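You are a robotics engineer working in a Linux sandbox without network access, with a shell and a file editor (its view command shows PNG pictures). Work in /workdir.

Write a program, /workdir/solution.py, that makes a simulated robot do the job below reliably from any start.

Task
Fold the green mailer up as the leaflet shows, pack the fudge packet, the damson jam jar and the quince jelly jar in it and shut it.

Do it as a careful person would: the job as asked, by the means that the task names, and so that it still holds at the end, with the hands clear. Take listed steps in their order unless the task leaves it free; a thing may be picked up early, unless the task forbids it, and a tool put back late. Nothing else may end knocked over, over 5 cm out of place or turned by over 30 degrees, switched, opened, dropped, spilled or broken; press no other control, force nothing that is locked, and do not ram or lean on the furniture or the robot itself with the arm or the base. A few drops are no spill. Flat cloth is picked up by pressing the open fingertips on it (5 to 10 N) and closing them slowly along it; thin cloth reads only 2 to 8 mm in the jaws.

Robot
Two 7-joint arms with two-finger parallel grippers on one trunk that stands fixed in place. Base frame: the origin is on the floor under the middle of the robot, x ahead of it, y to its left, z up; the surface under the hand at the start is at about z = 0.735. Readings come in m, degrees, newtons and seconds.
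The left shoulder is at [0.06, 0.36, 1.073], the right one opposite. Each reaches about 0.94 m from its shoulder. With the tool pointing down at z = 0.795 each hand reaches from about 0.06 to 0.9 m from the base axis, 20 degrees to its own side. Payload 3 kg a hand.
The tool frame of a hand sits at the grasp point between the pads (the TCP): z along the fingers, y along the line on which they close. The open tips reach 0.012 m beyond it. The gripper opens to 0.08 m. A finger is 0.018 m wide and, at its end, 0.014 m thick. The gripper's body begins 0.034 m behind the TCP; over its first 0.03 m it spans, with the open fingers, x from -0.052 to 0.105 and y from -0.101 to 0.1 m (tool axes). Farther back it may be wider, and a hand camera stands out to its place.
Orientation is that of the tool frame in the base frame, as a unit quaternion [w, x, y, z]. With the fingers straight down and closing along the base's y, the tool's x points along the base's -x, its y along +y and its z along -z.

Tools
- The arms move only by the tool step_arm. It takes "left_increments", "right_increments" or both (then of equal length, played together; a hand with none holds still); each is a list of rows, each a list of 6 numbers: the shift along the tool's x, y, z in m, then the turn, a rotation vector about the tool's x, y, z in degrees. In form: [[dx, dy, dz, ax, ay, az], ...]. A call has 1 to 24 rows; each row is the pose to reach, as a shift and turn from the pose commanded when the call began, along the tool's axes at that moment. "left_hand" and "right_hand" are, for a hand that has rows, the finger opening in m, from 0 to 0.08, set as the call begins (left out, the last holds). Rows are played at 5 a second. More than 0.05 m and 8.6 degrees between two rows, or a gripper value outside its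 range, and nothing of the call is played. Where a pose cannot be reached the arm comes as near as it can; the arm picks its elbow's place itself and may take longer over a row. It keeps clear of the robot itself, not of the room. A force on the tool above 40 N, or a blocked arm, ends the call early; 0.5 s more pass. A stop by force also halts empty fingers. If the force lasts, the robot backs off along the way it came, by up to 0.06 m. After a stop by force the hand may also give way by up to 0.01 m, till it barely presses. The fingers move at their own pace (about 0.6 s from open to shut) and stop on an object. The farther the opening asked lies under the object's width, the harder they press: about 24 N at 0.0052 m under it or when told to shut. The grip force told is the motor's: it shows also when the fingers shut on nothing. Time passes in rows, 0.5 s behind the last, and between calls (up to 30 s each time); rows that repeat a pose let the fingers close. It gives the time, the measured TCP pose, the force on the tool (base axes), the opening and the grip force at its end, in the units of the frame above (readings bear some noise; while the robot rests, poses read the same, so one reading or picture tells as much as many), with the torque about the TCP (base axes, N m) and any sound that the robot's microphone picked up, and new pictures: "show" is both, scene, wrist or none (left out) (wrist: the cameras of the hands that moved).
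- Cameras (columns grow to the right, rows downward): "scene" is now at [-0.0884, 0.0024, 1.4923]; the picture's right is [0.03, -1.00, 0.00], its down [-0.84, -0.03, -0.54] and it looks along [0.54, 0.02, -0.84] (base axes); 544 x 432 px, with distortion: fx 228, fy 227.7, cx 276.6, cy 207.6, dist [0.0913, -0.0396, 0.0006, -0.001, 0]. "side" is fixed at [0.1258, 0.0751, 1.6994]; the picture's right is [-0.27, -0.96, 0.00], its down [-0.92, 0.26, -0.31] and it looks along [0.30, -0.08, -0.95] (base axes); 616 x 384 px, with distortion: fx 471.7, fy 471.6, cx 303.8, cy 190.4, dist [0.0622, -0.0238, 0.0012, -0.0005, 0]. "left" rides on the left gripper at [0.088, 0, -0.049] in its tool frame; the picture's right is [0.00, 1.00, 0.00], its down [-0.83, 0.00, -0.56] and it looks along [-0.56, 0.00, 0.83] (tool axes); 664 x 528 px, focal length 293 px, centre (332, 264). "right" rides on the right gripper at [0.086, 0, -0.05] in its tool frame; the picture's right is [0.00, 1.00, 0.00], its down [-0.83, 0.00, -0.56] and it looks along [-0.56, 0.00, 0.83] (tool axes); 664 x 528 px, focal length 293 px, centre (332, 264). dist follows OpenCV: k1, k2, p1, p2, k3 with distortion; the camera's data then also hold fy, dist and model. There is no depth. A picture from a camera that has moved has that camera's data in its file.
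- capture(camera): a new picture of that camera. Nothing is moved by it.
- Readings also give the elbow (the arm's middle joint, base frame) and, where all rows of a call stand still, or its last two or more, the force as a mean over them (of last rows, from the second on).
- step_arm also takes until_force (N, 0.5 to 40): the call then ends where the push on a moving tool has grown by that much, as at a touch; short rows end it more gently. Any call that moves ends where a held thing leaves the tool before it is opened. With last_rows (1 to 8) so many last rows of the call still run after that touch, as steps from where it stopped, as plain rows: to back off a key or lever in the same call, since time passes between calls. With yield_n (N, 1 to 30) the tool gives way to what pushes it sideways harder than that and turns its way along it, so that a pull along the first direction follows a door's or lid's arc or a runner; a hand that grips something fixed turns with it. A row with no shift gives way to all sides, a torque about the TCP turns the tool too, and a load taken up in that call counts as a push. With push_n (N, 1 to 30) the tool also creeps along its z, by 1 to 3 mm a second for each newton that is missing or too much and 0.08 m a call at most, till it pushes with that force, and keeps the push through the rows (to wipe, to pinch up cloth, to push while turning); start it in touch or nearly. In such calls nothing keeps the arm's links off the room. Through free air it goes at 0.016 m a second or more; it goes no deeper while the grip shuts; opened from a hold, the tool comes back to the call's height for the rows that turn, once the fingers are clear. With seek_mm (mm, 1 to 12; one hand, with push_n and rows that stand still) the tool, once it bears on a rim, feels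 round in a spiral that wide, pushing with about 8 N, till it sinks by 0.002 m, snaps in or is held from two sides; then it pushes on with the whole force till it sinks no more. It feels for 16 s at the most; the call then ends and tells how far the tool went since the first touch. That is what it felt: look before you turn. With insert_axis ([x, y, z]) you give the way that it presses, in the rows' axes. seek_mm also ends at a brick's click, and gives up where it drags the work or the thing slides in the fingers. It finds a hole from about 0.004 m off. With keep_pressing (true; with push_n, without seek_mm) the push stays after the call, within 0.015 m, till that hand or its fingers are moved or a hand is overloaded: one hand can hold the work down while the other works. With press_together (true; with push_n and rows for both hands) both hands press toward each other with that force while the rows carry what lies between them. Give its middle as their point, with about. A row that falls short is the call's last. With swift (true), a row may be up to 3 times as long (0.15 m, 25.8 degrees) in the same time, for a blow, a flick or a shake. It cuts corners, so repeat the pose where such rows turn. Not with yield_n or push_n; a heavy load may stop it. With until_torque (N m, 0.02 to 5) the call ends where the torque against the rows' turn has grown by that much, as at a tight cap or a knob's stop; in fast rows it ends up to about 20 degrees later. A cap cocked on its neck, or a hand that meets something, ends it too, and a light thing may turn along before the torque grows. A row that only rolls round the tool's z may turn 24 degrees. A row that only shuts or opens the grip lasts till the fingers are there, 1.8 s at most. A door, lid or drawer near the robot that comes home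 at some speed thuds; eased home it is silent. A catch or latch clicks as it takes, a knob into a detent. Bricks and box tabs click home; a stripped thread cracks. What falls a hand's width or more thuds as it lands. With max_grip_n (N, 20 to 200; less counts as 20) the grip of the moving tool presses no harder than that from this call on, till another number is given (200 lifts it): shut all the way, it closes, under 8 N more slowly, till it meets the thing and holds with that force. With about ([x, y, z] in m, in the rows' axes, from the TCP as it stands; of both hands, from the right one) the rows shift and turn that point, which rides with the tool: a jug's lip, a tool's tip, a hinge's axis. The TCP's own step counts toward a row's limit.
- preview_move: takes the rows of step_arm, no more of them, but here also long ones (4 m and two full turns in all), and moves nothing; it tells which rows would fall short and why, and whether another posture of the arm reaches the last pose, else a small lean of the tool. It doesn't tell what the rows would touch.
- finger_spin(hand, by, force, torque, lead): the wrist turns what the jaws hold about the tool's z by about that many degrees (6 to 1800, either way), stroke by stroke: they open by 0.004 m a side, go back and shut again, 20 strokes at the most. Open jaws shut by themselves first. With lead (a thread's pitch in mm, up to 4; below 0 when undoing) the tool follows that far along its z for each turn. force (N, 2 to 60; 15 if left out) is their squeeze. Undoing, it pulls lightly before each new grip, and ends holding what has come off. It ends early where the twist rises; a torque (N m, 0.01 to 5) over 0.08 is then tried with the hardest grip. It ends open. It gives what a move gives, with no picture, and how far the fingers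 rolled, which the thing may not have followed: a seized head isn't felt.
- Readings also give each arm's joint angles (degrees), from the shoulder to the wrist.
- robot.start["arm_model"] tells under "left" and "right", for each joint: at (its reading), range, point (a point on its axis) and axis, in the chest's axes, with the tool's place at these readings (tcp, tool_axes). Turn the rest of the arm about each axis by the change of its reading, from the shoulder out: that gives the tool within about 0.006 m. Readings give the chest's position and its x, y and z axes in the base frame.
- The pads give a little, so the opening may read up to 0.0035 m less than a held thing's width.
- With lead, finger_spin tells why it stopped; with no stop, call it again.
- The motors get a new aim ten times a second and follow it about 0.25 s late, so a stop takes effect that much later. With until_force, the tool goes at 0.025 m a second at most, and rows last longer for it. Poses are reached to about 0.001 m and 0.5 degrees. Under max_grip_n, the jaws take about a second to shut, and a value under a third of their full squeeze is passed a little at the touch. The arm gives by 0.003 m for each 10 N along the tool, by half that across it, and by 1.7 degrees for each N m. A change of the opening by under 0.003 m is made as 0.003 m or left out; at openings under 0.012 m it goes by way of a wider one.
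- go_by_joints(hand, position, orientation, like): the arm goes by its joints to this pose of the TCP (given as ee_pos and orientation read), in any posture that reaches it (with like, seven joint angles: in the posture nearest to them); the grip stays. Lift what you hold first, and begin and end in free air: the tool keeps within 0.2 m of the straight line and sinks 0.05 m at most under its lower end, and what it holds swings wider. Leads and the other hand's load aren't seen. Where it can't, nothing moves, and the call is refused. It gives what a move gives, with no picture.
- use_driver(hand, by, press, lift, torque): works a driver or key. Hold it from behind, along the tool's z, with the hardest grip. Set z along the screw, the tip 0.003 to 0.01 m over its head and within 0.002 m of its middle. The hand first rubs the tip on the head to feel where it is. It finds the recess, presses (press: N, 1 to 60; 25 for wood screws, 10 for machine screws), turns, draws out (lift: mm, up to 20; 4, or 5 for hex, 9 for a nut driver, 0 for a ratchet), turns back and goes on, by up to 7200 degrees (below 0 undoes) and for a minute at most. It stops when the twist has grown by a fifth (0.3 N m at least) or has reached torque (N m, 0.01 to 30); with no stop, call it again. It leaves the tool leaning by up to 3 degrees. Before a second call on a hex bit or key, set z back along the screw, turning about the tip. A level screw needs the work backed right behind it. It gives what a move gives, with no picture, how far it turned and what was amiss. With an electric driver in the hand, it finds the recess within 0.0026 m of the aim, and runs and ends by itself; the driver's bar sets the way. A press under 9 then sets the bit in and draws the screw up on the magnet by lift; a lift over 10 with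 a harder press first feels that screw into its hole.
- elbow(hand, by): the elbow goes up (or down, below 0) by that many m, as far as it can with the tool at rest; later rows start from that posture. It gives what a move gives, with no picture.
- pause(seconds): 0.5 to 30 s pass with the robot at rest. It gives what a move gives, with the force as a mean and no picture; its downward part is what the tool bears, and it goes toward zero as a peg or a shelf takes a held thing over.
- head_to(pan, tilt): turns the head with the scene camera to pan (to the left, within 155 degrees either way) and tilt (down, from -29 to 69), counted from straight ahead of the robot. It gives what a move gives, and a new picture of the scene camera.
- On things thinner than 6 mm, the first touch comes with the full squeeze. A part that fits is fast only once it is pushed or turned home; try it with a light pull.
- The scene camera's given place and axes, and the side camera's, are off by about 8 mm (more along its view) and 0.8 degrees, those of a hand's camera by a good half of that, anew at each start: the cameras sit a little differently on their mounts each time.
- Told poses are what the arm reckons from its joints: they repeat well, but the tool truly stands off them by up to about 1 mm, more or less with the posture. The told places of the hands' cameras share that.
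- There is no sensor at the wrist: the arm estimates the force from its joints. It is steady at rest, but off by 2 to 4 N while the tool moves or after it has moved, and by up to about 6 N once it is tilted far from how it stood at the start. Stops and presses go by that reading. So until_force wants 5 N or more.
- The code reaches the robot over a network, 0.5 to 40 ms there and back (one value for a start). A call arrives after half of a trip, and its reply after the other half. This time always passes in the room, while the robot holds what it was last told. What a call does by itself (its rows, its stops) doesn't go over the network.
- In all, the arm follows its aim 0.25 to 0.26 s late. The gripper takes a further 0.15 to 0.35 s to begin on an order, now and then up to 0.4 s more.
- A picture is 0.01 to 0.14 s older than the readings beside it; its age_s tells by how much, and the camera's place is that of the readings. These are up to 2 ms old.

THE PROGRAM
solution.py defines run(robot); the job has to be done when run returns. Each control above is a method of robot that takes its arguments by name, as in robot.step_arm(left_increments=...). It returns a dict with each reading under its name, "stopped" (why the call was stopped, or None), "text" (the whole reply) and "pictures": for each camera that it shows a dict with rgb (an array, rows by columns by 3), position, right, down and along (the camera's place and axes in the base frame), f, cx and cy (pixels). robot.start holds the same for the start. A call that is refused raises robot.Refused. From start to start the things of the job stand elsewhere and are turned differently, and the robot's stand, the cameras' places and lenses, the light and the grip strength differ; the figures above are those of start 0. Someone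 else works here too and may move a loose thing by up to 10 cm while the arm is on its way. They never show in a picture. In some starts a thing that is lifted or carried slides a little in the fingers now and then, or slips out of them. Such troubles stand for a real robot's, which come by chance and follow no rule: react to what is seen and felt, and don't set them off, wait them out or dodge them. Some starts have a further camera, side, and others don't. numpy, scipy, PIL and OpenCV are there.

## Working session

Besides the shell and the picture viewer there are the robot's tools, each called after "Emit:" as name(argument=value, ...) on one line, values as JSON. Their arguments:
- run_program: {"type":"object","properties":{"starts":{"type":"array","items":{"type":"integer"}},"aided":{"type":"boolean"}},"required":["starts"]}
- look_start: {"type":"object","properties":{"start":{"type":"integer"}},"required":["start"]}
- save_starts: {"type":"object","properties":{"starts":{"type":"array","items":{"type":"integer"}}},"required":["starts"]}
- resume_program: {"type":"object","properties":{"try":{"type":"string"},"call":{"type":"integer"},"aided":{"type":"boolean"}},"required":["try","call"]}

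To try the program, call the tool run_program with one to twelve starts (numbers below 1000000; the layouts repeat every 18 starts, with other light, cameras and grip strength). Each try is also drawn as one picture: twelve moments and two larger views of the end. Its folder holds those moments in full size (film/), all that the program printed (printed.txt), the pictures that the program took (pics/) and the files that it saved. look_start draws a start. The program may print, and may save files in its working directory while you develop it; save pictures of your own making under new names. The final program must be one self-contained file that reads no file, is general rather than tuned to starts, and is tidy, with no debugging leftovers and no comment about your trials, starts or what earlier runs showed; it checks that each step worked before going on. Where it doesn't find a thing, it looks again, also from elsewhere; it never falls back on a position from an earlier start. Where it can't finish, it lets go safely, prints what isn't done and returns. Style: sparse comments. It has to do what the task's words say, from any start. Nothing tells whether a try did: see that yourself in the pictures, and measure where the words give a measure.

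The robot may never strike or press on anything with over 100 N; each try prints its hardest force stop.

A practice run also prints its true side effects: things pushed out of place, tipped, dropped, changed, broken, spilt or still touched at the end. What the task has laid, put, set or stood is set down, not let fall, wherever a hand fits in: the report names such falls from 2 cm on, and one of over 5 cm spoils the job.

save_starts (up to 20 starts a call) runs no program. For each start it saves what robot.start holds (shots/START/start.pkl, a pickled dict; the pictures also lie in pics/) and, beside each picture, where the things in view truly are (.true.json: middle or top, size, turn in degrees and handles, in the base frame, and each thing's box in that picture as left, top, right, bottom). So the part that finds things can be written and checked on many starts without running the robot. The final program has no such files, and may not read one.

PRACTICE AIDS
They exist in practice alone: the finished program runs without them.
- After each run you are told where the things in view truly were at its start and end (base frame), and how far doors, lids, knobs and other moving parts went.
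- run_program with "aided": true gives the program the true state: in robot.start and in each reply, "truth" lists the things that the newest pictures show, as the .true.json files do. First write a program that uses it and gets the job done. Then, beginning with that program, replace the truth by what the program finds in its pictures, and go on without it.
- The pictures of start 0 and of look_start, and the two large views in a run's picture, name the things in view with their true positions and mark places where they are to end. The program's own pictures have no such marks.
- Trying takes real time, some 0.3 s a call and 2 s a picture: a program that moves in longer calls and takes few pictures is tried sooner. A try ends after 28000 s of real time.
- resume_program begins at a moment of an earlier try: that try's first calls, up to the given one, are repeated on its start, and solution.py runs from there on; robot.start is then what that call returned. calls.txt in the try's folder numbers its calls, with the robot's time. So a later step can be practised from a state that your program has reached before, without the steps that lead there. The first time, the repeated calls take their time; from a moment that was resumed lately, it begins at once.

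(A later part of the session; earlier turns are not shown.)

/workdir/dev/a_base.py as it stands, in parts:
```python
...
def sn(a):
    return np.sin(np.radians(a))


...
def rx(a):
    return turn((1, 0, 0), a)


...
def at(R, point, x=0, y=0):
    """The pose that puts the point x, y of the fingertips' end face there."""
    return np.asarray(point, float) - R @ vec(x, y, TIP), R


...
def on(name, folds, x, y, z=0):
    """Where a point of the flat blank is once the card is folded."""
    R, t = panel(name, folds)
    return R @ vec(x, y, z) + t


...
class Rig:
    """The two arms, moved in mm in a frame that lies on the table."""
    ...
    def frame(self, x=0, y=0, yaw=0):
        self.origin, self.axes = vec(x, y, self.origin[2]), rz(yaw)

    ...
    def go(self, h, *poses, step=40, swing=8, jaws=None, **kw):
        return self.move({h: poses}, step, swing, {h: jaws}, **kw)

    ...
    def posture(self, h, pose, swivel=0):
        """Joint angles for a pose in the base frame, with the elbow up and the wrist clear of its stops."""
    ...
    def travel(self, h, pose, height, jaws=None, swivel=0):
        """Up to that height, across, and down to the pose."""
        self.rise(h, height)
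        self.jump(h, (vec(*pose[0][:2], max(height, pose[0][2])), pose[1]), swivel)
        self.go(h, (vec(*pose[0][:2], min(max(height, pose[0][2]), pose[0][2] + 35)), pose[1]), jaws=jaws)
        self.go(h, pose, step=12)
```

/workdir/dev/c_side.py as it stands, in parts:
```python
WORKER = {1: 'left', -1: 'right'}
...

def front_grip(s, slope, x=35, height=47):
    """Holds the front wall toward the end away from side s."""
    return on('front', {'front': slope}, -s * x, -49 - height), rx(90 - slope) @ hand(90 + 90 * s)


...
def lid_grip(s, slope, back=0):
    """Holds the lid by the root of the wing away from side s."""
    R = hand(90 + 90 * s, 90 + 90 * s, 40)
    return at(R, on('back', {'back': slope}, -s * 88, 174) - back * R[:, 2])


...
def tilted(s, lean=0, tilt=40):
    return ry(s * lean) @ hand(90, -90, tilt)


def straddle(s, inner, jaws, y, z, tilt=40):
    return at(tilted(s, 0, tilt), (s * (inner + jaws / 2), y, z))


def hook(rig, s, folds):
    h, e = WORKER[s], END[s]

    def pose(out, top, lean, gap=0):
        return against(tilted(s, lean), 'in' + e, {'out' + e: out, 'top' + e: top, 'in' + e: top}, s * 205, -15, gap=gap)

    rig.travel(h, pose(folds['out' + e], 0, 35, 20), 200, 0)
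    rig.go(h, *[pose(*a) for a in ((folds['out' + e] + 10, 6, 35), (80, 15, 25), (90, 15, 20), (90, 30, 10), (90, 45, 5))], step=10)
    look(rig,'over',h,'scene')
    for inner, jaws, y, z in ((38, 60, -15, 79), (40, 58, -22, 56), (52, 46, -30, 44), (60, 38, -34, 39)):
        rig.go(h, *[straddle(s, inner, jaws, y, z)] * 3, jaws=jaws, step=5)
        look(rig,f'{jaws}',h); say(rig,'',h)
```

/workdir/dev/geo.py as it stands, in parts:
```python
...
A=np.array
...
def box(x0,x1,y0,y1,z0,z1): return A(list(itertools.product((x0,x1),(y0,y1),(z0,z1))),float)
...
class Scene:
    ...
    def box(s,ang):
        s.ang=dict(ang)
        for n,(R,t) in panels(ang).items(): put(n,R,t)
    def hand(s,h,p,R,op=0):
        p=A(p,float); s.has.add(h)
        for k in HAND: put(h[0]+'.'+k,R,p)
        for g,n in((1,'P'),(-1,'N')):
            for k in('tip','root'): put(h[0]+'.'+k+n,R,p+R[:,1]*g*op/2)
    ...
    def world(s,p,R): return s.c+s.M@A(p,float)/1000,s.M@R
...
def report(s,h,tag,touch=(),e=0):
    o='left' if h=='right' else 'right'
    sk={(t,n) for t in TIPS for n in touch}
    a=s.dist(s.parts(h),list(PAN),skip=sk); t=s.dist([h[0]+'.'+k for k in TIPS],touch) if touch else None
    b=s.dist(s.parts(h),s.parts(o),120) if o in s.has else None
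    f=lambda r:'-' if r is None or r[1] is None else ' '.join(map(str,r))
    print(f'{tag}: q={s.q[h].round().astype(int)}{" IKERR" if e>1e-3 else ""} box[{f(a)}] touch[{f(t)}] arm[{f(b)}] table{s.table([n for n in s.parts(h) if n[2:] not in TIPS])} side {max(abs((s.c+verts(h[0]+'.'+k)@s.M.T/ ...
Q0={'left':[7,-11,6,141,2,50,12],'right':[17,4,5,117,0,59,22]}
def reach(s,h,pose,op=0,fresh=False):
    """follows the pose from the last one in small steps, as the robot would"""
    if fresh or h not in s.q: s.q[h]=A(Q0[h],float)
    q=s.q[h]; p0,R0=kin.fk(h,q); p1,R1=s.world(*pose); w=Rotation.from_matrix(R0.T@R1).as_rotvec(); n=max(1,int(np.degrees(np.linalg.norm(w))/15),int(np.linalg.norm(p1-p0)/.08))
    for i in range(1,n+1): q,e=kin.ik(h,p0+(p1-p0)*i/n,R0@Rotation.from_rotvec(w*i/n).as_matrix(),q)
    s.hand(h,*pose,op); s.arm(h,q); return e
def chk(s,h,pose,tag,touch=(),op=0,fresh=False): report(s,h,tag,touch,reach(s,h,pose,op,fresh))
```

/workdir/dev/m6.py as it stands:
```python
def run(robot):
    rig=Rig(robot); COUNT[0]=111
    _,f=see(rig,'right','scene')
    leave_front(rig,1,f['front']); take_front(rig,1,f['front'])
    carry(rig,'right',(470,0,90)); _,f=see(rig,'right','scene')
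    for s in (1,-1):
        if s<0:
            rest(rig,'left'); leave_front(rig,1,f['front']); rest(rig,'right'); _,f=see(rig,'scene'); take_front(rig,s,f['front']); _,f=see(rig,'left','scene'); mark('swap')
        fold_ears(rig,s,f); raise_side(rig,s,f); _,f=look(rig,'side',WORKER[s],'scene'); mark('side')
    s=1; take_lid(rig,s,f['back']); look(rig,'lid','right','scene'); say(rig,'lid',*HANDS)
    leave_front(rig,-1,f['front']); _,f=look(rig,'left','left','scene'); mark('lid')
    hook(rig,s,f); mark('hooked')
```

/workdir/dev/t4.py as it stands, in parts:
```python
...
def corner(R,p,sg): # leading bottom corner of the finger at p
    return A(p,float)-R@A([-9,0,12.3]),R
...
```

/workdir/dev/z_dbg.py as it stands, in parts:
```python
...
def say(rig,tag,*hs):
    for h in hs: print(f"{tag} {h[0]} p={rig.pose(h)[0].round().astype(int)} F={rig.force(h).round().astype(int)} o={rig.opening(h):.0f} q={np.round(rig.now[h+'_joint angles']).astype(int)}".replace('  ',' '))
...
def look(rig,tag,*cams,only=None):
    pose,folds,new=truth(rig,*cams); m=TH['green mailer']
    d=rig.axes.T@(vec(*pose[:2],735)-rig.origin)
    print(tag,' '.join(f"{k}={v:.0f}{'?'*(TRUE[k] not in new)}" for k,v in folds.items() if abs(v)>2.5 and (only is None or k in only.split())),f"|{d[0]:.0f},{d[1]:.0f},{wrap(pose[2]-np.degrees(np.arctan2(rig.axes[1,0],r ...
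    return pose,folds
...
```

```bash
cd /workdir/dev; python3 - <<'E'
s=open('c_side.py').read()
s=s.replace("""def front_grip(s, slope, x=35, height=47):
    \"\"\"Holds the front wall toward the end away from side s.\"\"\"
    return on('front', {'front': slope}, -s * x, -49 - height), rx(90 - slope) @ hand(90 + 90 * s)
""","""def front_grip(s, slope, height=47):
    \"\"\"Holds the front wall toward the end away from side s.\"\"\"
    x = 62 + (height - 47) * .3
    return on('front', {'front': slope}, -s * x, -49 - height), rx(90 - slope) @ hand(90 + 90 * s, 90 + 90 * s, 17)
""")
i=s.index('def straddle(')
s=s[:i]+'''def straddle(s, inner, jaws, y, z, tilt=40):
    """Fingers either side of the side wall; inner and z place the inner pad's lowest corner."""
    return at(tilted(s, 0, tilt), (s * (inner + jaws / 2), y, z + 9 * sn(tilt)))


def hook(rig, s):
    h = WORKER[s]
    rig.travel(h, straddle(s, 180, 64, -15, 104), 200, 64)
    rig.go(h, *[straddle(s, x, 64, -15, z) for x, z in ((97, 104), (80, 98), (70, 85), (66, 70), (66, 55))], step=10)
    look(rig,'over',h,'scene',only=ONLY); say(rig,'',h)
    for inner, jaws, y, z in ((60, 42, -15, 50), (60, 38, -11, 38)):
        rig.go(h, *[straddle(s, inner, jaws, y, z)] * 3, jaws=jaws, step=5)
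        look(rig,f'{jaws}',h,'scene',only=ONLY); say(rig,'',h)
ONLY=None
'''
open('c_side.py','w').write(s)
E
cat > t9.py <<'E'
from geo import *
import types,sys
exec(open('c_side.py').read())
rig=Rig(types.SimpleNamespace(start=kin.ST))
def start(s,h,pose,op=0,sw=0):
    q=rig.posture(h,rig.world(pose),sw) or print('NOPOSTURE') or Q0[h]; s.q[h]=A(q,float); reach(s,h,pose,op)
s=Scene(.47,0,90); rig.frame(470,0,90); f={'front':54,'back':50,'outR':65,'fearR':90,'bearR':88,'fearL':90,'bearL':88,'outL':65}; s.box(f)
sd=-1; ha,hb='right','left'
start(s,hb,front_grip(sd,54),3); report(s,hb,'B54',('front',))
for a in (80,86): f['front']=a; s.box(f); chk(s,hb,front_grip(sd,a),f'B{a}',('front',),3)
start(s,ha,straddle(sd,180,64,-15,104),64); report(s,ha,'start',('inL',))
for x,op,y,z,o,t,i in((97,64,-15,104,90,8,8),(70,64,-15,85,88,40,10),(66,64,-15,55,75,85,25),(60,42,-15,50,85,70,50),(60,38,-11,38,87,68,70)):
    f.update(outL=o,topL=t,inL=i); s.box(f); chk(s,ha,straddle(sd,x,op,y,z),f'{x},{z}',('inL','topL','outL'),op)
for cx in (430,470,520):
  s.c[0]=cx/1000; rig.frame(cx,0,90)
  for sw in (0,25,-25):
    q=rig.posture(hb,rig.world(lid_grip(sd,50,60)),sw); print(cx,sw,q and np.round(q))
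E
python3 t9.py | cut -c1-200
```

```text
B54: q=[ 23  44   0  99  32  68 -82] box[9.0 l.rootN fearR] touch[0.0 l.tipP front] arm[-] table(2.3, 'l.body') side 0.36
B80: q=[ 29  31   2 122  38  32 -92] box[9.0 l.rootN fearR] touch[0.0 l.tipP front] arm[-] table(47.8, 'l.cam') side 0.36
B86: q=[ 29  30   3 126  40  23 -95] box[1.8 l.arm inR] touch[0.0 l.tipP front] arm[-] table(50.1, 'l.cam') side 0.35
start: q=[ 15  26   0 115  10  77   9] box[20.0 r.body inL] touch[14.6 r.rootP inL] arm[-] table(116.4, 'r.plug') side 0.42
97,104: q=[ 19  30   4 109  13  78  16] box[12.6 r.body inL] touch[0.9 r.tipP inL] arm[59.7 r.body l.plug] table(116.4, 'r.plug') side 0.39
70,85: q=[ 21  34   5 107  14  77  18] box[12.3 r.body inL] touch[-12.2 r.tipP inL] arm[28.3 r.body l.plug] table(97.4, 'r.plug') side 0.38
66,55: q=[ 21  37   5 106  14  74  17] box[16.4 r.rootP front] touch[-8.2 r.tipP inL] arm[21.0 r.body l.plug] table(67.4, 'r.plug') side 0.37
60,50: q=[ 22  39   5 104  14  74  19] box[13.0 r.rootP front] touch[-4.4 r.tipP inL] arm[4.0 r.body l.plug] table(62.4, 'r.plug') side 0.36
60,38: q=[ 22  40   5 104  15  73  19] box[2.5 r.body front] touch[-2.6 r.tipP inL] arm[2.1 r.body l.plug] table(50.4, 'r.plug') side 0.36
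430 0 [  38.  -16.    0.  171.   93.   30. -138.]
430 25 [  14.  -18.   25.  171.   95.   37. -137.]
430 -25 [  63.  -18.  -25.  171.   91.   24. -138.]
470 0 [  33.  -11.    0.  165.   88.   33. -138.]
470 25 [   8.  -12.   25.  165.   90.   37. -138.]
470 -25 [  58.  -12.  -25.  165.   86.   28. -137.]
520 0 [  28.   -4.    0.  158.   82.   35. -137.]
520 25 [   3.   -4.   25.  157.   83.   37. -137.]
520 -25 [  53.   -5.  -25.  158.   81.   33. -136.]
```

```bash
cd /workdir/dev; ls; wc -l a_base.py z_dbg.py b_flat.py c_side.py m6.py geo.py t9.py; cat a_base.py
```

```text
a_base.py
b_flat.py
c_side.py
e1.py
e10.py
e11.py
e12.py
e2.py
e3.py
e4.py
e5.py
e6.py
e7.py
e8.py
e9.py
geo.py
kin.py
last.sh
lay.py
lib0.py
lib1.py
m1.py
m2.py
m3.py
m4.py
m5.py
m6.py
mk.sh
rect.py
t1.py
t2.py
t3.py
t4.py
t5.py
t6.py
t7.py
t8.py
t9.py
top.py
z_dbg.py
  262 a_base.py
   40 z_dbg.py
  105 b_flat.py
  106 c_side.py
   12 m6.py
  146 geo.py
   17 t9.py
  688 total
import numpy as np
import cv2
from scipy.optimize import least_squares
from scipy.spatial.transform import Rotation

TIP = 12.3
DOWN = np.diag([-1.0, 1.0, -1.0])
HANDS = ('left', 'right')
SIGN = {'left': 1, 'right': -1}
# Corners of the gripper's body, plug and camera in the tool frame.
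BULK = np.array([(x, s * y, z) for s in (-1, 1) for x, y, z in (
    (-20, 100, -34), (20, 100, -34), (-32, 100, -92), (32, 100, -92), (-52, 17, -40), (72, 16, -36), (108, 16, -36))])


class Trouble(Exception):
    """A step did not come out as planned."""


def vec(*a):
    return np.array(a, float)


def cs(a):
    return np.cos(np.radians(a))


def sn(a):
    return np.sin(np.radians(a))


def wrap(a, period=360):
    return (a + period / 2) % period - period / 2


def turn(axis, a):
    x, y, z = axis
    k = np.array([[0, -z, y], [z, 0, -x], [-y, x, 0.0]])
    return np.eye(3) + sn(a) * k + (1 - cs(a)) * k @ k


def rx(a):
    return turn((1, 0, 0), a)


def ry(a):
    return turn((0, 1, 0), a)


def rz(a):
    return turn((0, 0, 1), a)


def hand(camera, toward=0, lean=0):
    """Fingers down, camera at one azimuth, the wrist leaning toward another."""
    return turn((-sn(toward), cs(toward), 0), lean) @ rz(camera - 180) @ DOWN


def at(R, point, x=0, y=0):
    """The pose that puts the point x, y of the fingertips' end face there."""
    return np.asarray(point, float) - R @ vec(x, y, TIP), R


def shifted(pose, *d):
    return pose[0] + vec(*d), pose[1]


# The mailer's own frame, in mm: x along the base, y toward the lid.
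HINGES = {'front': ('base', (0, -49), (-1, 0)), 'back': ('base', (0, 49), (1, 0)),
          'lid': ('back', (0, 112), (1, 0)), 'flap': ('lid', (0, 206.6), (1, 0))}
for _end, _s in (('L', -1), ('R', 1)):
    for _name, _parent, _x in (('fear', 'front', 87.4), ('bear', 'back', 87.4), ('out', 'base', 90.8),
                               ('top', 'out' + _end, 153.8), ('in', 'top' + _end, 160.6), ('wing', 'lid', 79.6)):
        HINGES[_name + _end] = (_parent, (_s * _x, 0), (0, -_s))


def panel(name, folds):
    if name == 'base':
        return np.eye(3), vec(0, 0, 1.5)
    parent, point, axis = HINGES[name]
    R, t = panel(parent, folds)
    Q, point = turn((*axis, 0), folds.get(name, 0)), vec(*point, 0)
    return R @ Q, t + R @ (point - Q @ point)


def on(name, folds, x, y, z=0):
    """Where a point of the flat blank is once the card is folded."""
    R, t = panel(name, folds)
    return R @ vec(x, y, z) + t


def against(R, name, folds, x, y, face=-1, gap=0):
    """The pose in which the shut fingertips touch a panel's outer (-1) or inner face."""
    normal = panel(name, folds)[0][:, 2] * face
    off = 1.5 + gap + 9 * abs(normal @ R[:, 0]) + 14 * abs(normal @ R[:, 1])
    return at(R, on(name, folds, x, y) + normal * off)


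class Rig:
    """The two arms, moved in mm in a frame that lies on the table."""

    def __init__(self, robot):
        self.robot, self.now = robot, robot.start
        self.origin, self.axes = vec(0, 0, 735), np.eye(3)
        self.goal = {h: self.measured(h) for h in HANDS}
        self.load = {}

    def call(self, name, **kw):
        reply = getattr(self.robot, name)(**kw)
        if 'left_ee_pos' in reply:
            self.now = reply
        return reply

    def frame(self, x=0, y=0, yaw=0):
        self.origin, self.axes = vec(x, y, self.origin[2]), rz(yaw)

    def measured(self, h):
        w, x, y, z = self.now[h + '_orientation']
        return 1000 * vec(*self.now[h + '_ee_pos']), Rotation.from_quat([x, y, z, w]).as_matrix()

    def local(self, pose):
        return self.axes.T @ (pose[0] - self.origin), self.axes.T @ pose[1]

    def world(self, pose):
        return self.origin + self.axes @ pose[0], self.axes @ pose[1]

    def pose(self, h):
        return self.local(self.measured(h))

    def aim(self, h):
        return self.local(self.goal[h])

    def force(self, h):
        return self.axes.T @ vec(*self.now[h + '_wrist_force'])

    def opening(self, h):
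        return 1000 * self.now[h + '_opening']

    def rows(self, paths, step, swing):
        """Cuts paths with equally many poses into rows that are played together."""
        rows, last = {h: [] for h in paths}, dict(self.goal)
        for poses in zip(*paths.values()):
            ends = {h: self.world(p) for h, p in zip(paths, poses)}
            spin = {h: Rotation.from_matrix(last[h][1].T @ R).as_rotvec() for h, (_, R) in ends.items()}
            n = max(max(np.linalg.norm(ends[h][0] - last[h][0]) / step, np.degrees(np.linalg.norm(spin[h])) / swing)
                    for h in ends)
            n = max(1, int(np.ceil(n - 1e-6)))
            for h, (p, _) in ends.items():
                p0, R0 = last[h]
                rows[h] += [(p0 + (p - p0) * i / n, R0 @ Rotation.from_rotvec(spin[h] * i / n).as_matrix())
                            for i in range(1, n + 1)]
            last.update(ends)
        return rows

    def move(self, paths, step=40, swing=8, jaws=None, strict=True, **kw):
        """Follows the paths; returns why it was stopped, if it was."""
        rows = self.rows(paths, step, swing)
        self.heard = ''
        if min((BULK @ R[2]).min() + p[2] for h in rows for p, R in rows[h]) < self.origin[2] - 1:
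            raise Trouble('the hand would meet the table')
        for first in range(0, len(rows[next(iter(paths))]), 24):
            args = dict(kw)
            for h in paths:
                p0, R0 = self.goal[h]
                args[h + '_increments'] = [
                    [*map(float, R0.T @ (p - p0) / 1000), *map(float, Rotation.from_matrix(R0.T @ R).as_rotvec(degrees=True))]
                    for p, R in rows[h][first:first + 24]]
                if first == 0 and jaws and jaws.get(h) is not None:
                    args[h + '_hand'] = jaws[h] / 1000
            reply = self.call('step_arm', **args)
            self.heard += reply['text']
            for h in paths:
                self.goal[h] = rows[h][first:first + 24][-1]
            short = 'as far as the arm can' in reply['text']
            if short or reply['stopped']:
                trace(self, reply)
                wanted, self.goal = self.goal, {h: self.measured(h) for h in HANDS}
                if short and strict:
                    raise Trouble('a pose is out of reach')
                if reply['stopped'] and 'as was asked' not in reply['stopped'] and 'left the tool' not in reply['stopped']:
                    raise Trouble('the arm met something')
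                # A stop also relaxes the idle hand, which has to bear down again.
                for h in set(HANDS) - set(paths):
                    if np.linalg.norm(wanted[h][0] - self.goal[h][0]) > 1.5:
                        self.go(h, self.local(wanted[h]), step=3)
                return reply['stopped'] or 'short'
        return None

    def go(self, h, *poses, step=40, swing=8, jaws=None, **kw):
        return self.move({h: poses}, step, swing, {h: jaws}, **kw)

    def by(self, h, *d, **kw):
        return self.go(h, shifted(self.aim(h), *d), **kw)

    def grip(self, h, jaws, rows=4, **kw):
        return self.go(h, *[self.aim(h)] * rows, jaws=jaws, **kw)

    def probe(self, h, step, most, force=4):
        """Goes on in steps until the hand bears on something; the first step has to be free."""
        way = vec(*step) / np.linalg.norm(step)
        self.by(h, *step)
        free = self.force(h)
        for _ in range(most):
            self.by(h, *step)
            print('   probe',round((free - self.force(h)) @ way,1),end='')
            if (free - self.force(h)) @ way > force:
                return self.pose(h)[0]
        raise Trouble('nothing was felt where it should be')

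    def posture(self, h, pose, swivel=0):
        """Joint angles for a pose in the base frame, with the elbow up and the wrist clear of its stops."""
        model = {k: np.array(v, float) for k, v in self.robot.start['arm_model'][h].items()}
        low, high = model['range'].T
        chest, axes = 1000 * vec(*self.robot.start['chest position']), np.array(self.robot.start['chest axes']).T
        goal, facing = axes.T @ (pose[0] - chest), axes.T @ pose[1]
        found = []
        for q5, q7 in ((0, -30), (70, -130), (-70, 60), (70, 20), (-70, -100), (130, -140), (-130, -20)):
            q = vec(0, 25, swivel, 130, q5, 40, q7)
            for _ in range(40):
                R, t, points, spins = np.eye(3), np.zeros(3), [], []
                for point, axis, a in zip(1000 * model['point'], model['axis'], q - model['at']):
                    points.append(R @ point + t)
                    spins.append(R @ axis / np.linalg.norm(axis))
                    Q = turn(spins[-1], a)
                    R, t = Q @ R, Q @ (t - points[-1]) + points[-1]
                tcp = R @ (1000 * model['tcp']) + t
                miss = np.r_[goal - tcp, 300 * Rotation.from_matrix(facing @ model['tool_axes'] @ R.T).as_rotvec()]
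                if np.linalg.norm(miss) < 1:
                    cramp = np.maximum(0, 40 - np.minimum(q - low, high - q)).sum()
                    found.append((abs(q[4]) + 3 * cramp + 5 * max(0, 10 - q[5]), list(q)))
                    break
                J = np.vstack([np.cross(spins, tcp - np.array(points)).T, 300 * np.array(spins).T])
                J[:, 2] = 0
                d = np.degrees(J.T @ np.linalg.solve(J @ J.T + 100 * np.eye(6), miss))
                q = np.clip(q + d * min(1, 20 / np.abs(d).max()), low + 3, high - 3)
        return [*map(float, min(found)[1])] if found else None

    def jump(self, h, pose, swivel=0):
        """A long way through free air, gone by the joints so that the elbow does not wander."""
        p, R = self.world(pose)
        x, y, z, w = map(float, Rotation.from_matrix(R).as_quat())
        like = self.posture(h, (p, R), swivel) or self.now[h + '_joint angles']
        try:
            reply = self.call('go_by_joints', hand=h, position=[*map(float, p / 1000)], orientation=[w, x, y, z], like=like)
        except self.robot.Refused as why:
            print('  REFUSED',why)
            return self.go(h, pose)
        self.goal[h] = self.measured(h)
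        if reply['stopped']:
            trace(self, reply)
            raise Trouble('the arm met something')

    def rise(self, h, height):
        p, R = self.aim(h)
        if p[2] < height - 1:
            self.go(h, (vec(*p[:2], height), R))

    def travel(self, h, pose, height, jaws=None, swivel=0):
        """Up to that height, across, and down to the pose."""
        self.rise(h, height)
        self.jump(h, (vec(*pose[0][:2], max(height, pose[0][2])), pose[1]), swivel)
        self.go(h, (vec(*pose[0][:2], min(max(height, pose[0][2]), pose[0][2] + 35)), pose[1]), jaws=jaws)
        self.go(h, pose, step=12)
```

```bash
cd /workdir/dev; cat z_dbg.py b_flat.py c_side.py m6.py m1.py
```

```text
TRUE={'base':'green mailer','front':'front wall','back':'back wall','lid':'lid','flap':'tuck flap'}
for n,w in(('L','left'),('R','right')):
    for k,v in(('fear','front ear'),('bear','back ear'),('out','outer wall'),('top','wall top'),('in','inner wall'),('wing','lid wing')): TRUE[k+n]=w+' '+v
MID={'base':(0,0),'front':(0,-80),'back':(0,80.6),'lid':(0,159.4)}
for n,s in(('L',-1),('R',1)):
    for k,v in(('fear',(108.8,-79)),('bear',(108.8,79)),('out',(122.4,0)),('top',(157.3,0)),('in',(191.3,0)),('wing',(102.5,159.1))): MID[k+n]=(s*v[0],v[1])
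TH={}
def trace(rig,reply):
    if 'as was asked' in (reply['stopped'] or ''): return
    ex=[l for l in reply['text'].split('\n') if not l.startswith(('time','left_','right_','chest','head','left joints','right joints','stops so','truth'))]
    print('  MSG',' | '.join(ex)[:260]); say(rig,'  ',*HANDS)
def say(rig,tag,*hs):
    for h in hs: print(f"{tag} {h[0]} p={rig.pose(h)[0].round().astype(int)} F={rig.force(h).round().astype(int)} o={rig.opening(h):.0f} q={np.round(rig.now[h+'_joint angles']).astype(int)}".replace('  ',' '))
def truth(rig,*cams):
    new={}
    for c in cams or ('scene',):
        for x in rig.call('capture',camera=c).get('truth') or (): new[x['name'].replace('green mailer ','')]=x
    TH.update(new)
    folds={k:TH[v]['now'] for k,v in TRUE.items() if 'now' in TH.get(v,{})}
    def fresh(k): return k=='base' or (TRUE[k] in new and fresh(HINGES[k][0]))
    ks=[k for k in MID if TRUE[k] in new and fresh(k)]
    m=TH.get('green mailer')
    if len(ks)<2: return (m['centre'][0]*1000,m['centre'][1]*1000,m['yaw']),folds,new
    P=np.array([on(k,folds,*MID[k])[:2] for k in ks]); Q=np.array([new[TRUE[k]]['centre'][:2] for k in ks])*1000
    a=(P-P.mean(0))@[1,1j]; b=(Q-Q.mean(0))@[1,1j]; yaw=np.degrees(np.angle((b*a.conj()).sum()))
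    return (*(Q.mean(0)-rz(yaw)[:2,:2]@P.mean(0)),yaw),folds,new
def look(rig,tag,*cams,only=None):
    pose,folds,new=truth(rig,*cams); m=TH['green mailer']
    d=rig.axes.T@(vec(*pose[:2],735)-rig.origin)
    print(tag,' '.join(f"{k}={v:.0f}{'?'*(TRUE[k] not in new)}" for k,v in folds.items() if abs(v)>2.5 and (only is None or k in only.split())),f"|{d[0]:.0f},{d[1]:.0f},{wrap(pose[2]-np.degrees(np.arctan2(rig.axes[1,0],rig.axes[0,0]))):.1f}",f"t{m['tilt']}"*(m['tilt']>0))
    return pose,folds
def see(rig,*cams):
    pose,folds,_=truth(rig,*cams); rig.frame(*pose); return pose,folds
COUNT=[0]
_call=Rig.call
def _counted(self,name,**kw):
    COUNT[0]+=1; return _call(self,name,**kw)
Rig.call=_counted
def mark(t): print('@',COUNT[0],t)


def rest(rig, *hands, height=150):
    for h in hands:
        rig.rise(h, height)
        rig.jump(h, rig.local((vec(470, 340 * SIGN[h], rig.origin[2] + 230), DOWN)))


def slide_blank(rig, target):
    """Two fingertips turn and slide the flat blank, stroke by stroke."""
    hub = vec(0, 40, 0)
    for _ in range(8):
        (x, y, yaw), _ = see(rig)
        left = wrap(target[2] - yaw)
        if abs(left) < 3 and np.hypot(target[0] - x, target[1] - y) < 10:
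            return
        a = left / max(1, np.ceil(abs(left) / 60))
        rig.frame()
        start, end = vec(x, y, 0) + rz(yaw) @ hub, vec(*target[:2], 0) + rz(target[2]) @ hub

        def poses(t, z):
            line = a * (t - .5)
            return {h: at(hand(180 + line, line + 90 * SIGN[h], 8),
                          start + (end - start) * t + rz(line) @ vec(0, 115 * SIGN[h], z), y=14 * SIGN[h]) for h in HANDS}

        def play(*marks, **kw):
            rig.move({h: [poses(*m)[h] for m in marks] for h in HANDS}, **kw)

        for h in HANDS:
            rig.jump(h, poses(0, 120)[h])
        play((0, 12), jaws=dict.fromkeys(HANDS, 0))
        play((0, -2), step=3)
        play(*[(t, -2) for t in np.linspace(0, 1, 13)], step=10)
        play((1, 10), (1, 120))
        rest(rig, *HANDS)
        look(rig,'slid')
    raise Trouble('the blank did not slide into place')


def hold_down(rig, h, point, toward, force=18, jaws=45):
    """Presses two fingertips on flat card, with the wrist leaning out of the way."""
    R = hand(toward + 180, toward, 45)
    rig.travel(h, at(R, (*point, 15), -9), 150, jaws)
    rig.go(h, at(R, (*point, 3 - force / 2.4), -9), step=3)


def pad(lean, y, z):
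    """The pose that puts the lower edge of the outer open finger's pad there."""
    return at(hand(180, -90, lean), (40, y, z), y=-40)


def lift_edge(rig):
    """A pad bears on the front edge and carries it up until the back crease keeps it off the table."""
    rig.travel('right', pad(3, -124, 7), 100, 80)
    floor = rig.probe('right', (0, 0, -2.5), 5)[2] - pad(3, 0, 0)[0][2]
    rig.go('right', pad(3, -121, floor + .1))
    crease = rig.probe('right', (0, 2.5, 0), 7)[1] - pad(3, 0, 0)[0][1] + 160.3

    def arc(a):
        r = 161 - np.interp(a, (0, 30), (3, 5))
        return pad(3, crease - r * cs(a), floor + .1 + r * sn(a))

    rig.go('right', arc(0), step=1)
    rig.go('right', *map(arc, np.r_[1:8, 8:49:2]), shifted(arc(48), 0, -30, 6), step=8)
    return crease - 49


def wall_pose(base, wall, height=47, x=40, camera=180):
    """The pose that holds the front wall at one slope while the base is rolled up to another."""
    p = vec(x, 49 - 98 * cs(base) - height * cs(wall), 1.5 + 98 * sn(base) + height * sn(wall))
    return p, rx(90 - wall) @ hand(camera)


def scoop_wall(rig):
    """The same finger goes under the raised edge, carries it up, and the jaws shut on the wall."""
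    def under(a, lean):
        return pad(lean, 49 - 161 * cs(a) + 27 * sn(lean), 161 * sn(a) - 27 * cs(lean))

    rig.travel('right', pad(40, -150, 14), 80, swivel=0)
    rig.go('right', pad(40, -102, 14), *[under(a, 42) for a in (14, 20, 26, 33)], step=8)
    look(rig,'under','right'); say(rig,'under','right')
    rig.grip('right', 0)


def roll(rig, height, *slopes, **kw):
    """Carries the held front wall through these pairs of base and wall slopes."""
    path = [wall_pose(*(np.array(a) + t * np.subtract(b, a)), height)
            for a, b in zip(slopes, slopes[1:]) for t in np.linspace(0, 1, 9)[1:]]
    rig.go('right', *path, step=10, swing=5, **kw)


def crease_back(rig):
    """Rolls the base up over the lid, and returns how high up the front wall is held."""
    _, y, z = rig.pose('right')[0]
    height = np.hypot(49 - y, z - 1.5) - 98
    roll(rig, height, (47, 48), (74, 72), (44, 48))
    rig.by('left', 0, 0, 20, step=10)
    hold_down(rig, 'left', (-45, 198), 90, 15, 70)
    roll(rig, height, (44, 48), (92, 86))
    height = rig.probe('right', (0, 0, -2.5), 9, 7)[2] - 99.5
    print('height',height); look(rig,'92','right','scene')
    roll(rig, height, (92, 86), (118, 100), strict=False)
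    say(rig,'122',*HANDS); look(rig,'122','right','scene')
    roll(rig, height, (108, 95), (70, 70))
    return height


WORKER = {1: 'left', -1: 'right'}
END = {1: 'R', -1: 'L'}


def front_grip(s, slope, height=47):
    """Holds the front wall toward the end away from side s."""
    x = 62 + (height - 47) * .3
    return on('front', {'front': slope}, -s * x, -49 - height), rx(90 - slope) @ hand(90 + 90 * s, 90 + 90 * s, 17)


def take_front(rig, s, slope):
    h = WORKER[-s]
    rig.travel(h, front_grip(s, slope, height=95), 200, 50)
    rig.go(h, front_grip(s, slope), step=15)
    rig.grip(h, 0)


def leave_front(rig, s, slope):
    h = WORKER[-s]
    rig.grip(h, 45, 3)
    rig.go(h, front_grip(s, slope, height=110), step=20)


def carry(rig, h, target):
    """Moves the held mailer to a place and heading."""
    held, yaw = rig.aim(h), np.degrees(np.arctan2(rig.axes[1, 0], rig.axes[0, 0]))
    start, path = vec(*rig.origin[:2], yaw), []
    way = vec(*target) - start
    way[2] = wrap(way[2])
    for t in np.linspace(0, 1, 13):
        rig.frame(*(start + t * way))
        path.append(rig.world(shifted(held, 0, 0, 4)))
    rig.go(h, *map(rig.local, path), held, step=20)


def sideways(s, lean=58):
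    return hand(90 + 90 * s, 90 - 90 * s, lean)


def fold_ears(rig, s, folds):
    h, R = WORKER[s], sideways(s)
    for ear, wall, y in (('bear', 'back', 1), ('fear', 'front', -1)):
        def pose(e, gap=0):
            p, _ = against(R, ear + END[s], {**folds, ear + END[s]: e}, s * 119.4, y * 70, gap=gap)
            up = vec(0, y * cs(folds[wall]), sn(folds[wall]))
            return p + up * (36 - p[2]) / up[2], R

        before = shifted(pose(0, 16), s * 40, 0, 3)
        if y > 0:
            rig.travel(h, before, 150, 0)
        else:
            rig.go(h, before)
        rig.go(h, pose(0, 16), *map(pose, range(10, 121, 10)), step=8)
        rig.by(h, s * 65, 0, 5)


def raise_side(rig, s, folds):
    h, other, R, name = WORKER[s], WORKER[-s], sideways(s), END[s]

    def pose(a, r):
        return against(R, 'out' + name, {'out' + name: a}, s * (90.8 + r), 0)

    rig.go(h, at(R, (s * 250, 0, 45)))
    rig.by(other, 0, 0, 55)
    rig.go(h, at(R, (s * 250, 0, 27)), at(R, (s * 205, 0, 27)), step=20)
    rig.by(other, 0, 0, -55, step=10)
    rig.go(h, *[pose(a, np.interp(a, (60, 90), (118, 52))) for a in range(20, 121, 5)], step=10)
    rig.call('pause', seconds=25)
    look(rig,'up',h,'scene'); say(rig,'up',*HANDS)
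    rig.go(h, shifted(pose(120, 52), s * 70, 0, 60), at(R, (s * 230, 0, 140)))


def lid_grip(s, slope, back=0):
    """Holds the lid by the root of the wing away from side s."""
    R = hand(90 + 90 * s, 90 + 90 * s, 40)
    return at(R, on('back', {'back': slope}, -s * 88, 174) - back * R[:, 2])


def take_lid(rig, s, slope):
    h = WORKER[-s]
    rig.travel(h, lid_grip(s, slope, 60), 220, 56)
    rig.go(h, lid_grip(s, slope), *[lid_grip(s, a) for a in np.linspace(slope, 90, 6)], step=15)
    rig.grip(h, 0)
    rig.by(h, 0, 0, -5, step=2)


def tilted(s, lean=0, tilt=40):
    return ry(s * lean) @ hand(90, -90, tilt)


def straddle(s, inner, jaws, y, z, tilt=40):
    """Fingers either side of the side wall; inner and z place the inner pad's lowest corner."""
    return at(tilted(s, 0, tilt), (s * (inner + jaws / 2), y, z + 9 * sn(tilt)))


def hook(rig, s):
    h = WORKER[s]
    rig.travel(h, straddle(s, 180, 64, -15, 104), 200, 64)
    rig.go(h, *[straddle(s, x, 64, -15, z) for x, z in ((97, 104), (80, 98), (70, 85), (66, 70), (66, 55))], step=10)
    look(rig,'over',h,'scene',only=ONLY); say(rig,'',h)
    for inner, jaws, y, z in ((60, 42, -15, 50), (60, 38, -11, 38)):
        rig.go(h, *[straddle(s, inner, jaws, y, z)] * 3, jaws=jaws, step=5)
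        look(rig,f'{jaws}',h,'scene',only=ONLY); say(rig,'',h)
ONLY=None
def run(robot):
    rig=Rig(robot); COUNT[0]=111
    _,f=see(rig,'right','scene')
    leave_front(rig,1,f['front']); take_front(rig,1,f['front'])
    carry(rig,'right',(470,0,90)); _,f=see(rig,'right','scene')
    for s in (1,-1):
        if s<0:
            rest(rig,'left'); leave_front(rig,1,f['front']); rest(rig,'right'); _,f=see(rig,'scene'); take_front(rig,s,f['front']); _,f=see(rig,'left','scene'); mark('swap')
        fold_ears(rig,s,f); raise_side(rig,s,f); _,f=look(rig,'side',WORKER[s],'scene'); mark('side')
    s=1; take_lid(rig,s,f['back']); look(rig,'lid','right','scene'); say(rig,'lid',*HANDS)
    leave_front(rig,-1,f['front']); _,f=look(rig,'left','left','scene'); mark('lid')
    hook(rig,s,f); mark('hooked')
def park(rig,h,p,yaw,z,to):
    R=hand(180+yaw); rig.travel(h,(vec(*p,z),R),150,75); rig.grip(h,0,5); rig.travel(h,(vec(*to,z+.5),DOWN),90,step=15); rig.grip(h,70); rig.by(h,0,0,100)
def run(robot):
    rig=Rig(robot); rest(rig,*HANDS); truth(rig)
    J=sorted([vec(*TH[k]['centre'][:2])*1000 for k in('damson jam jar','quince jelly jar')],key=lambda p:p[0])
    park(rig,'left',J[0],0,24,(380,470)); park(rig,'left',J[1],0,24,(500,470))
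    f=TH['fudge packet']; park(rig,'right',vec(*f['centre'][:2])*1000,wrap(f['yaw'],180),15,(420,-440))
    rest(rig,*HANDS)
    slide_blank(rig,(480,-60,0)); see(rig)
    fold_front(rig); look(rig,'front'); see(rig)
    raise_lid(rig); look(rig,'lid')
```

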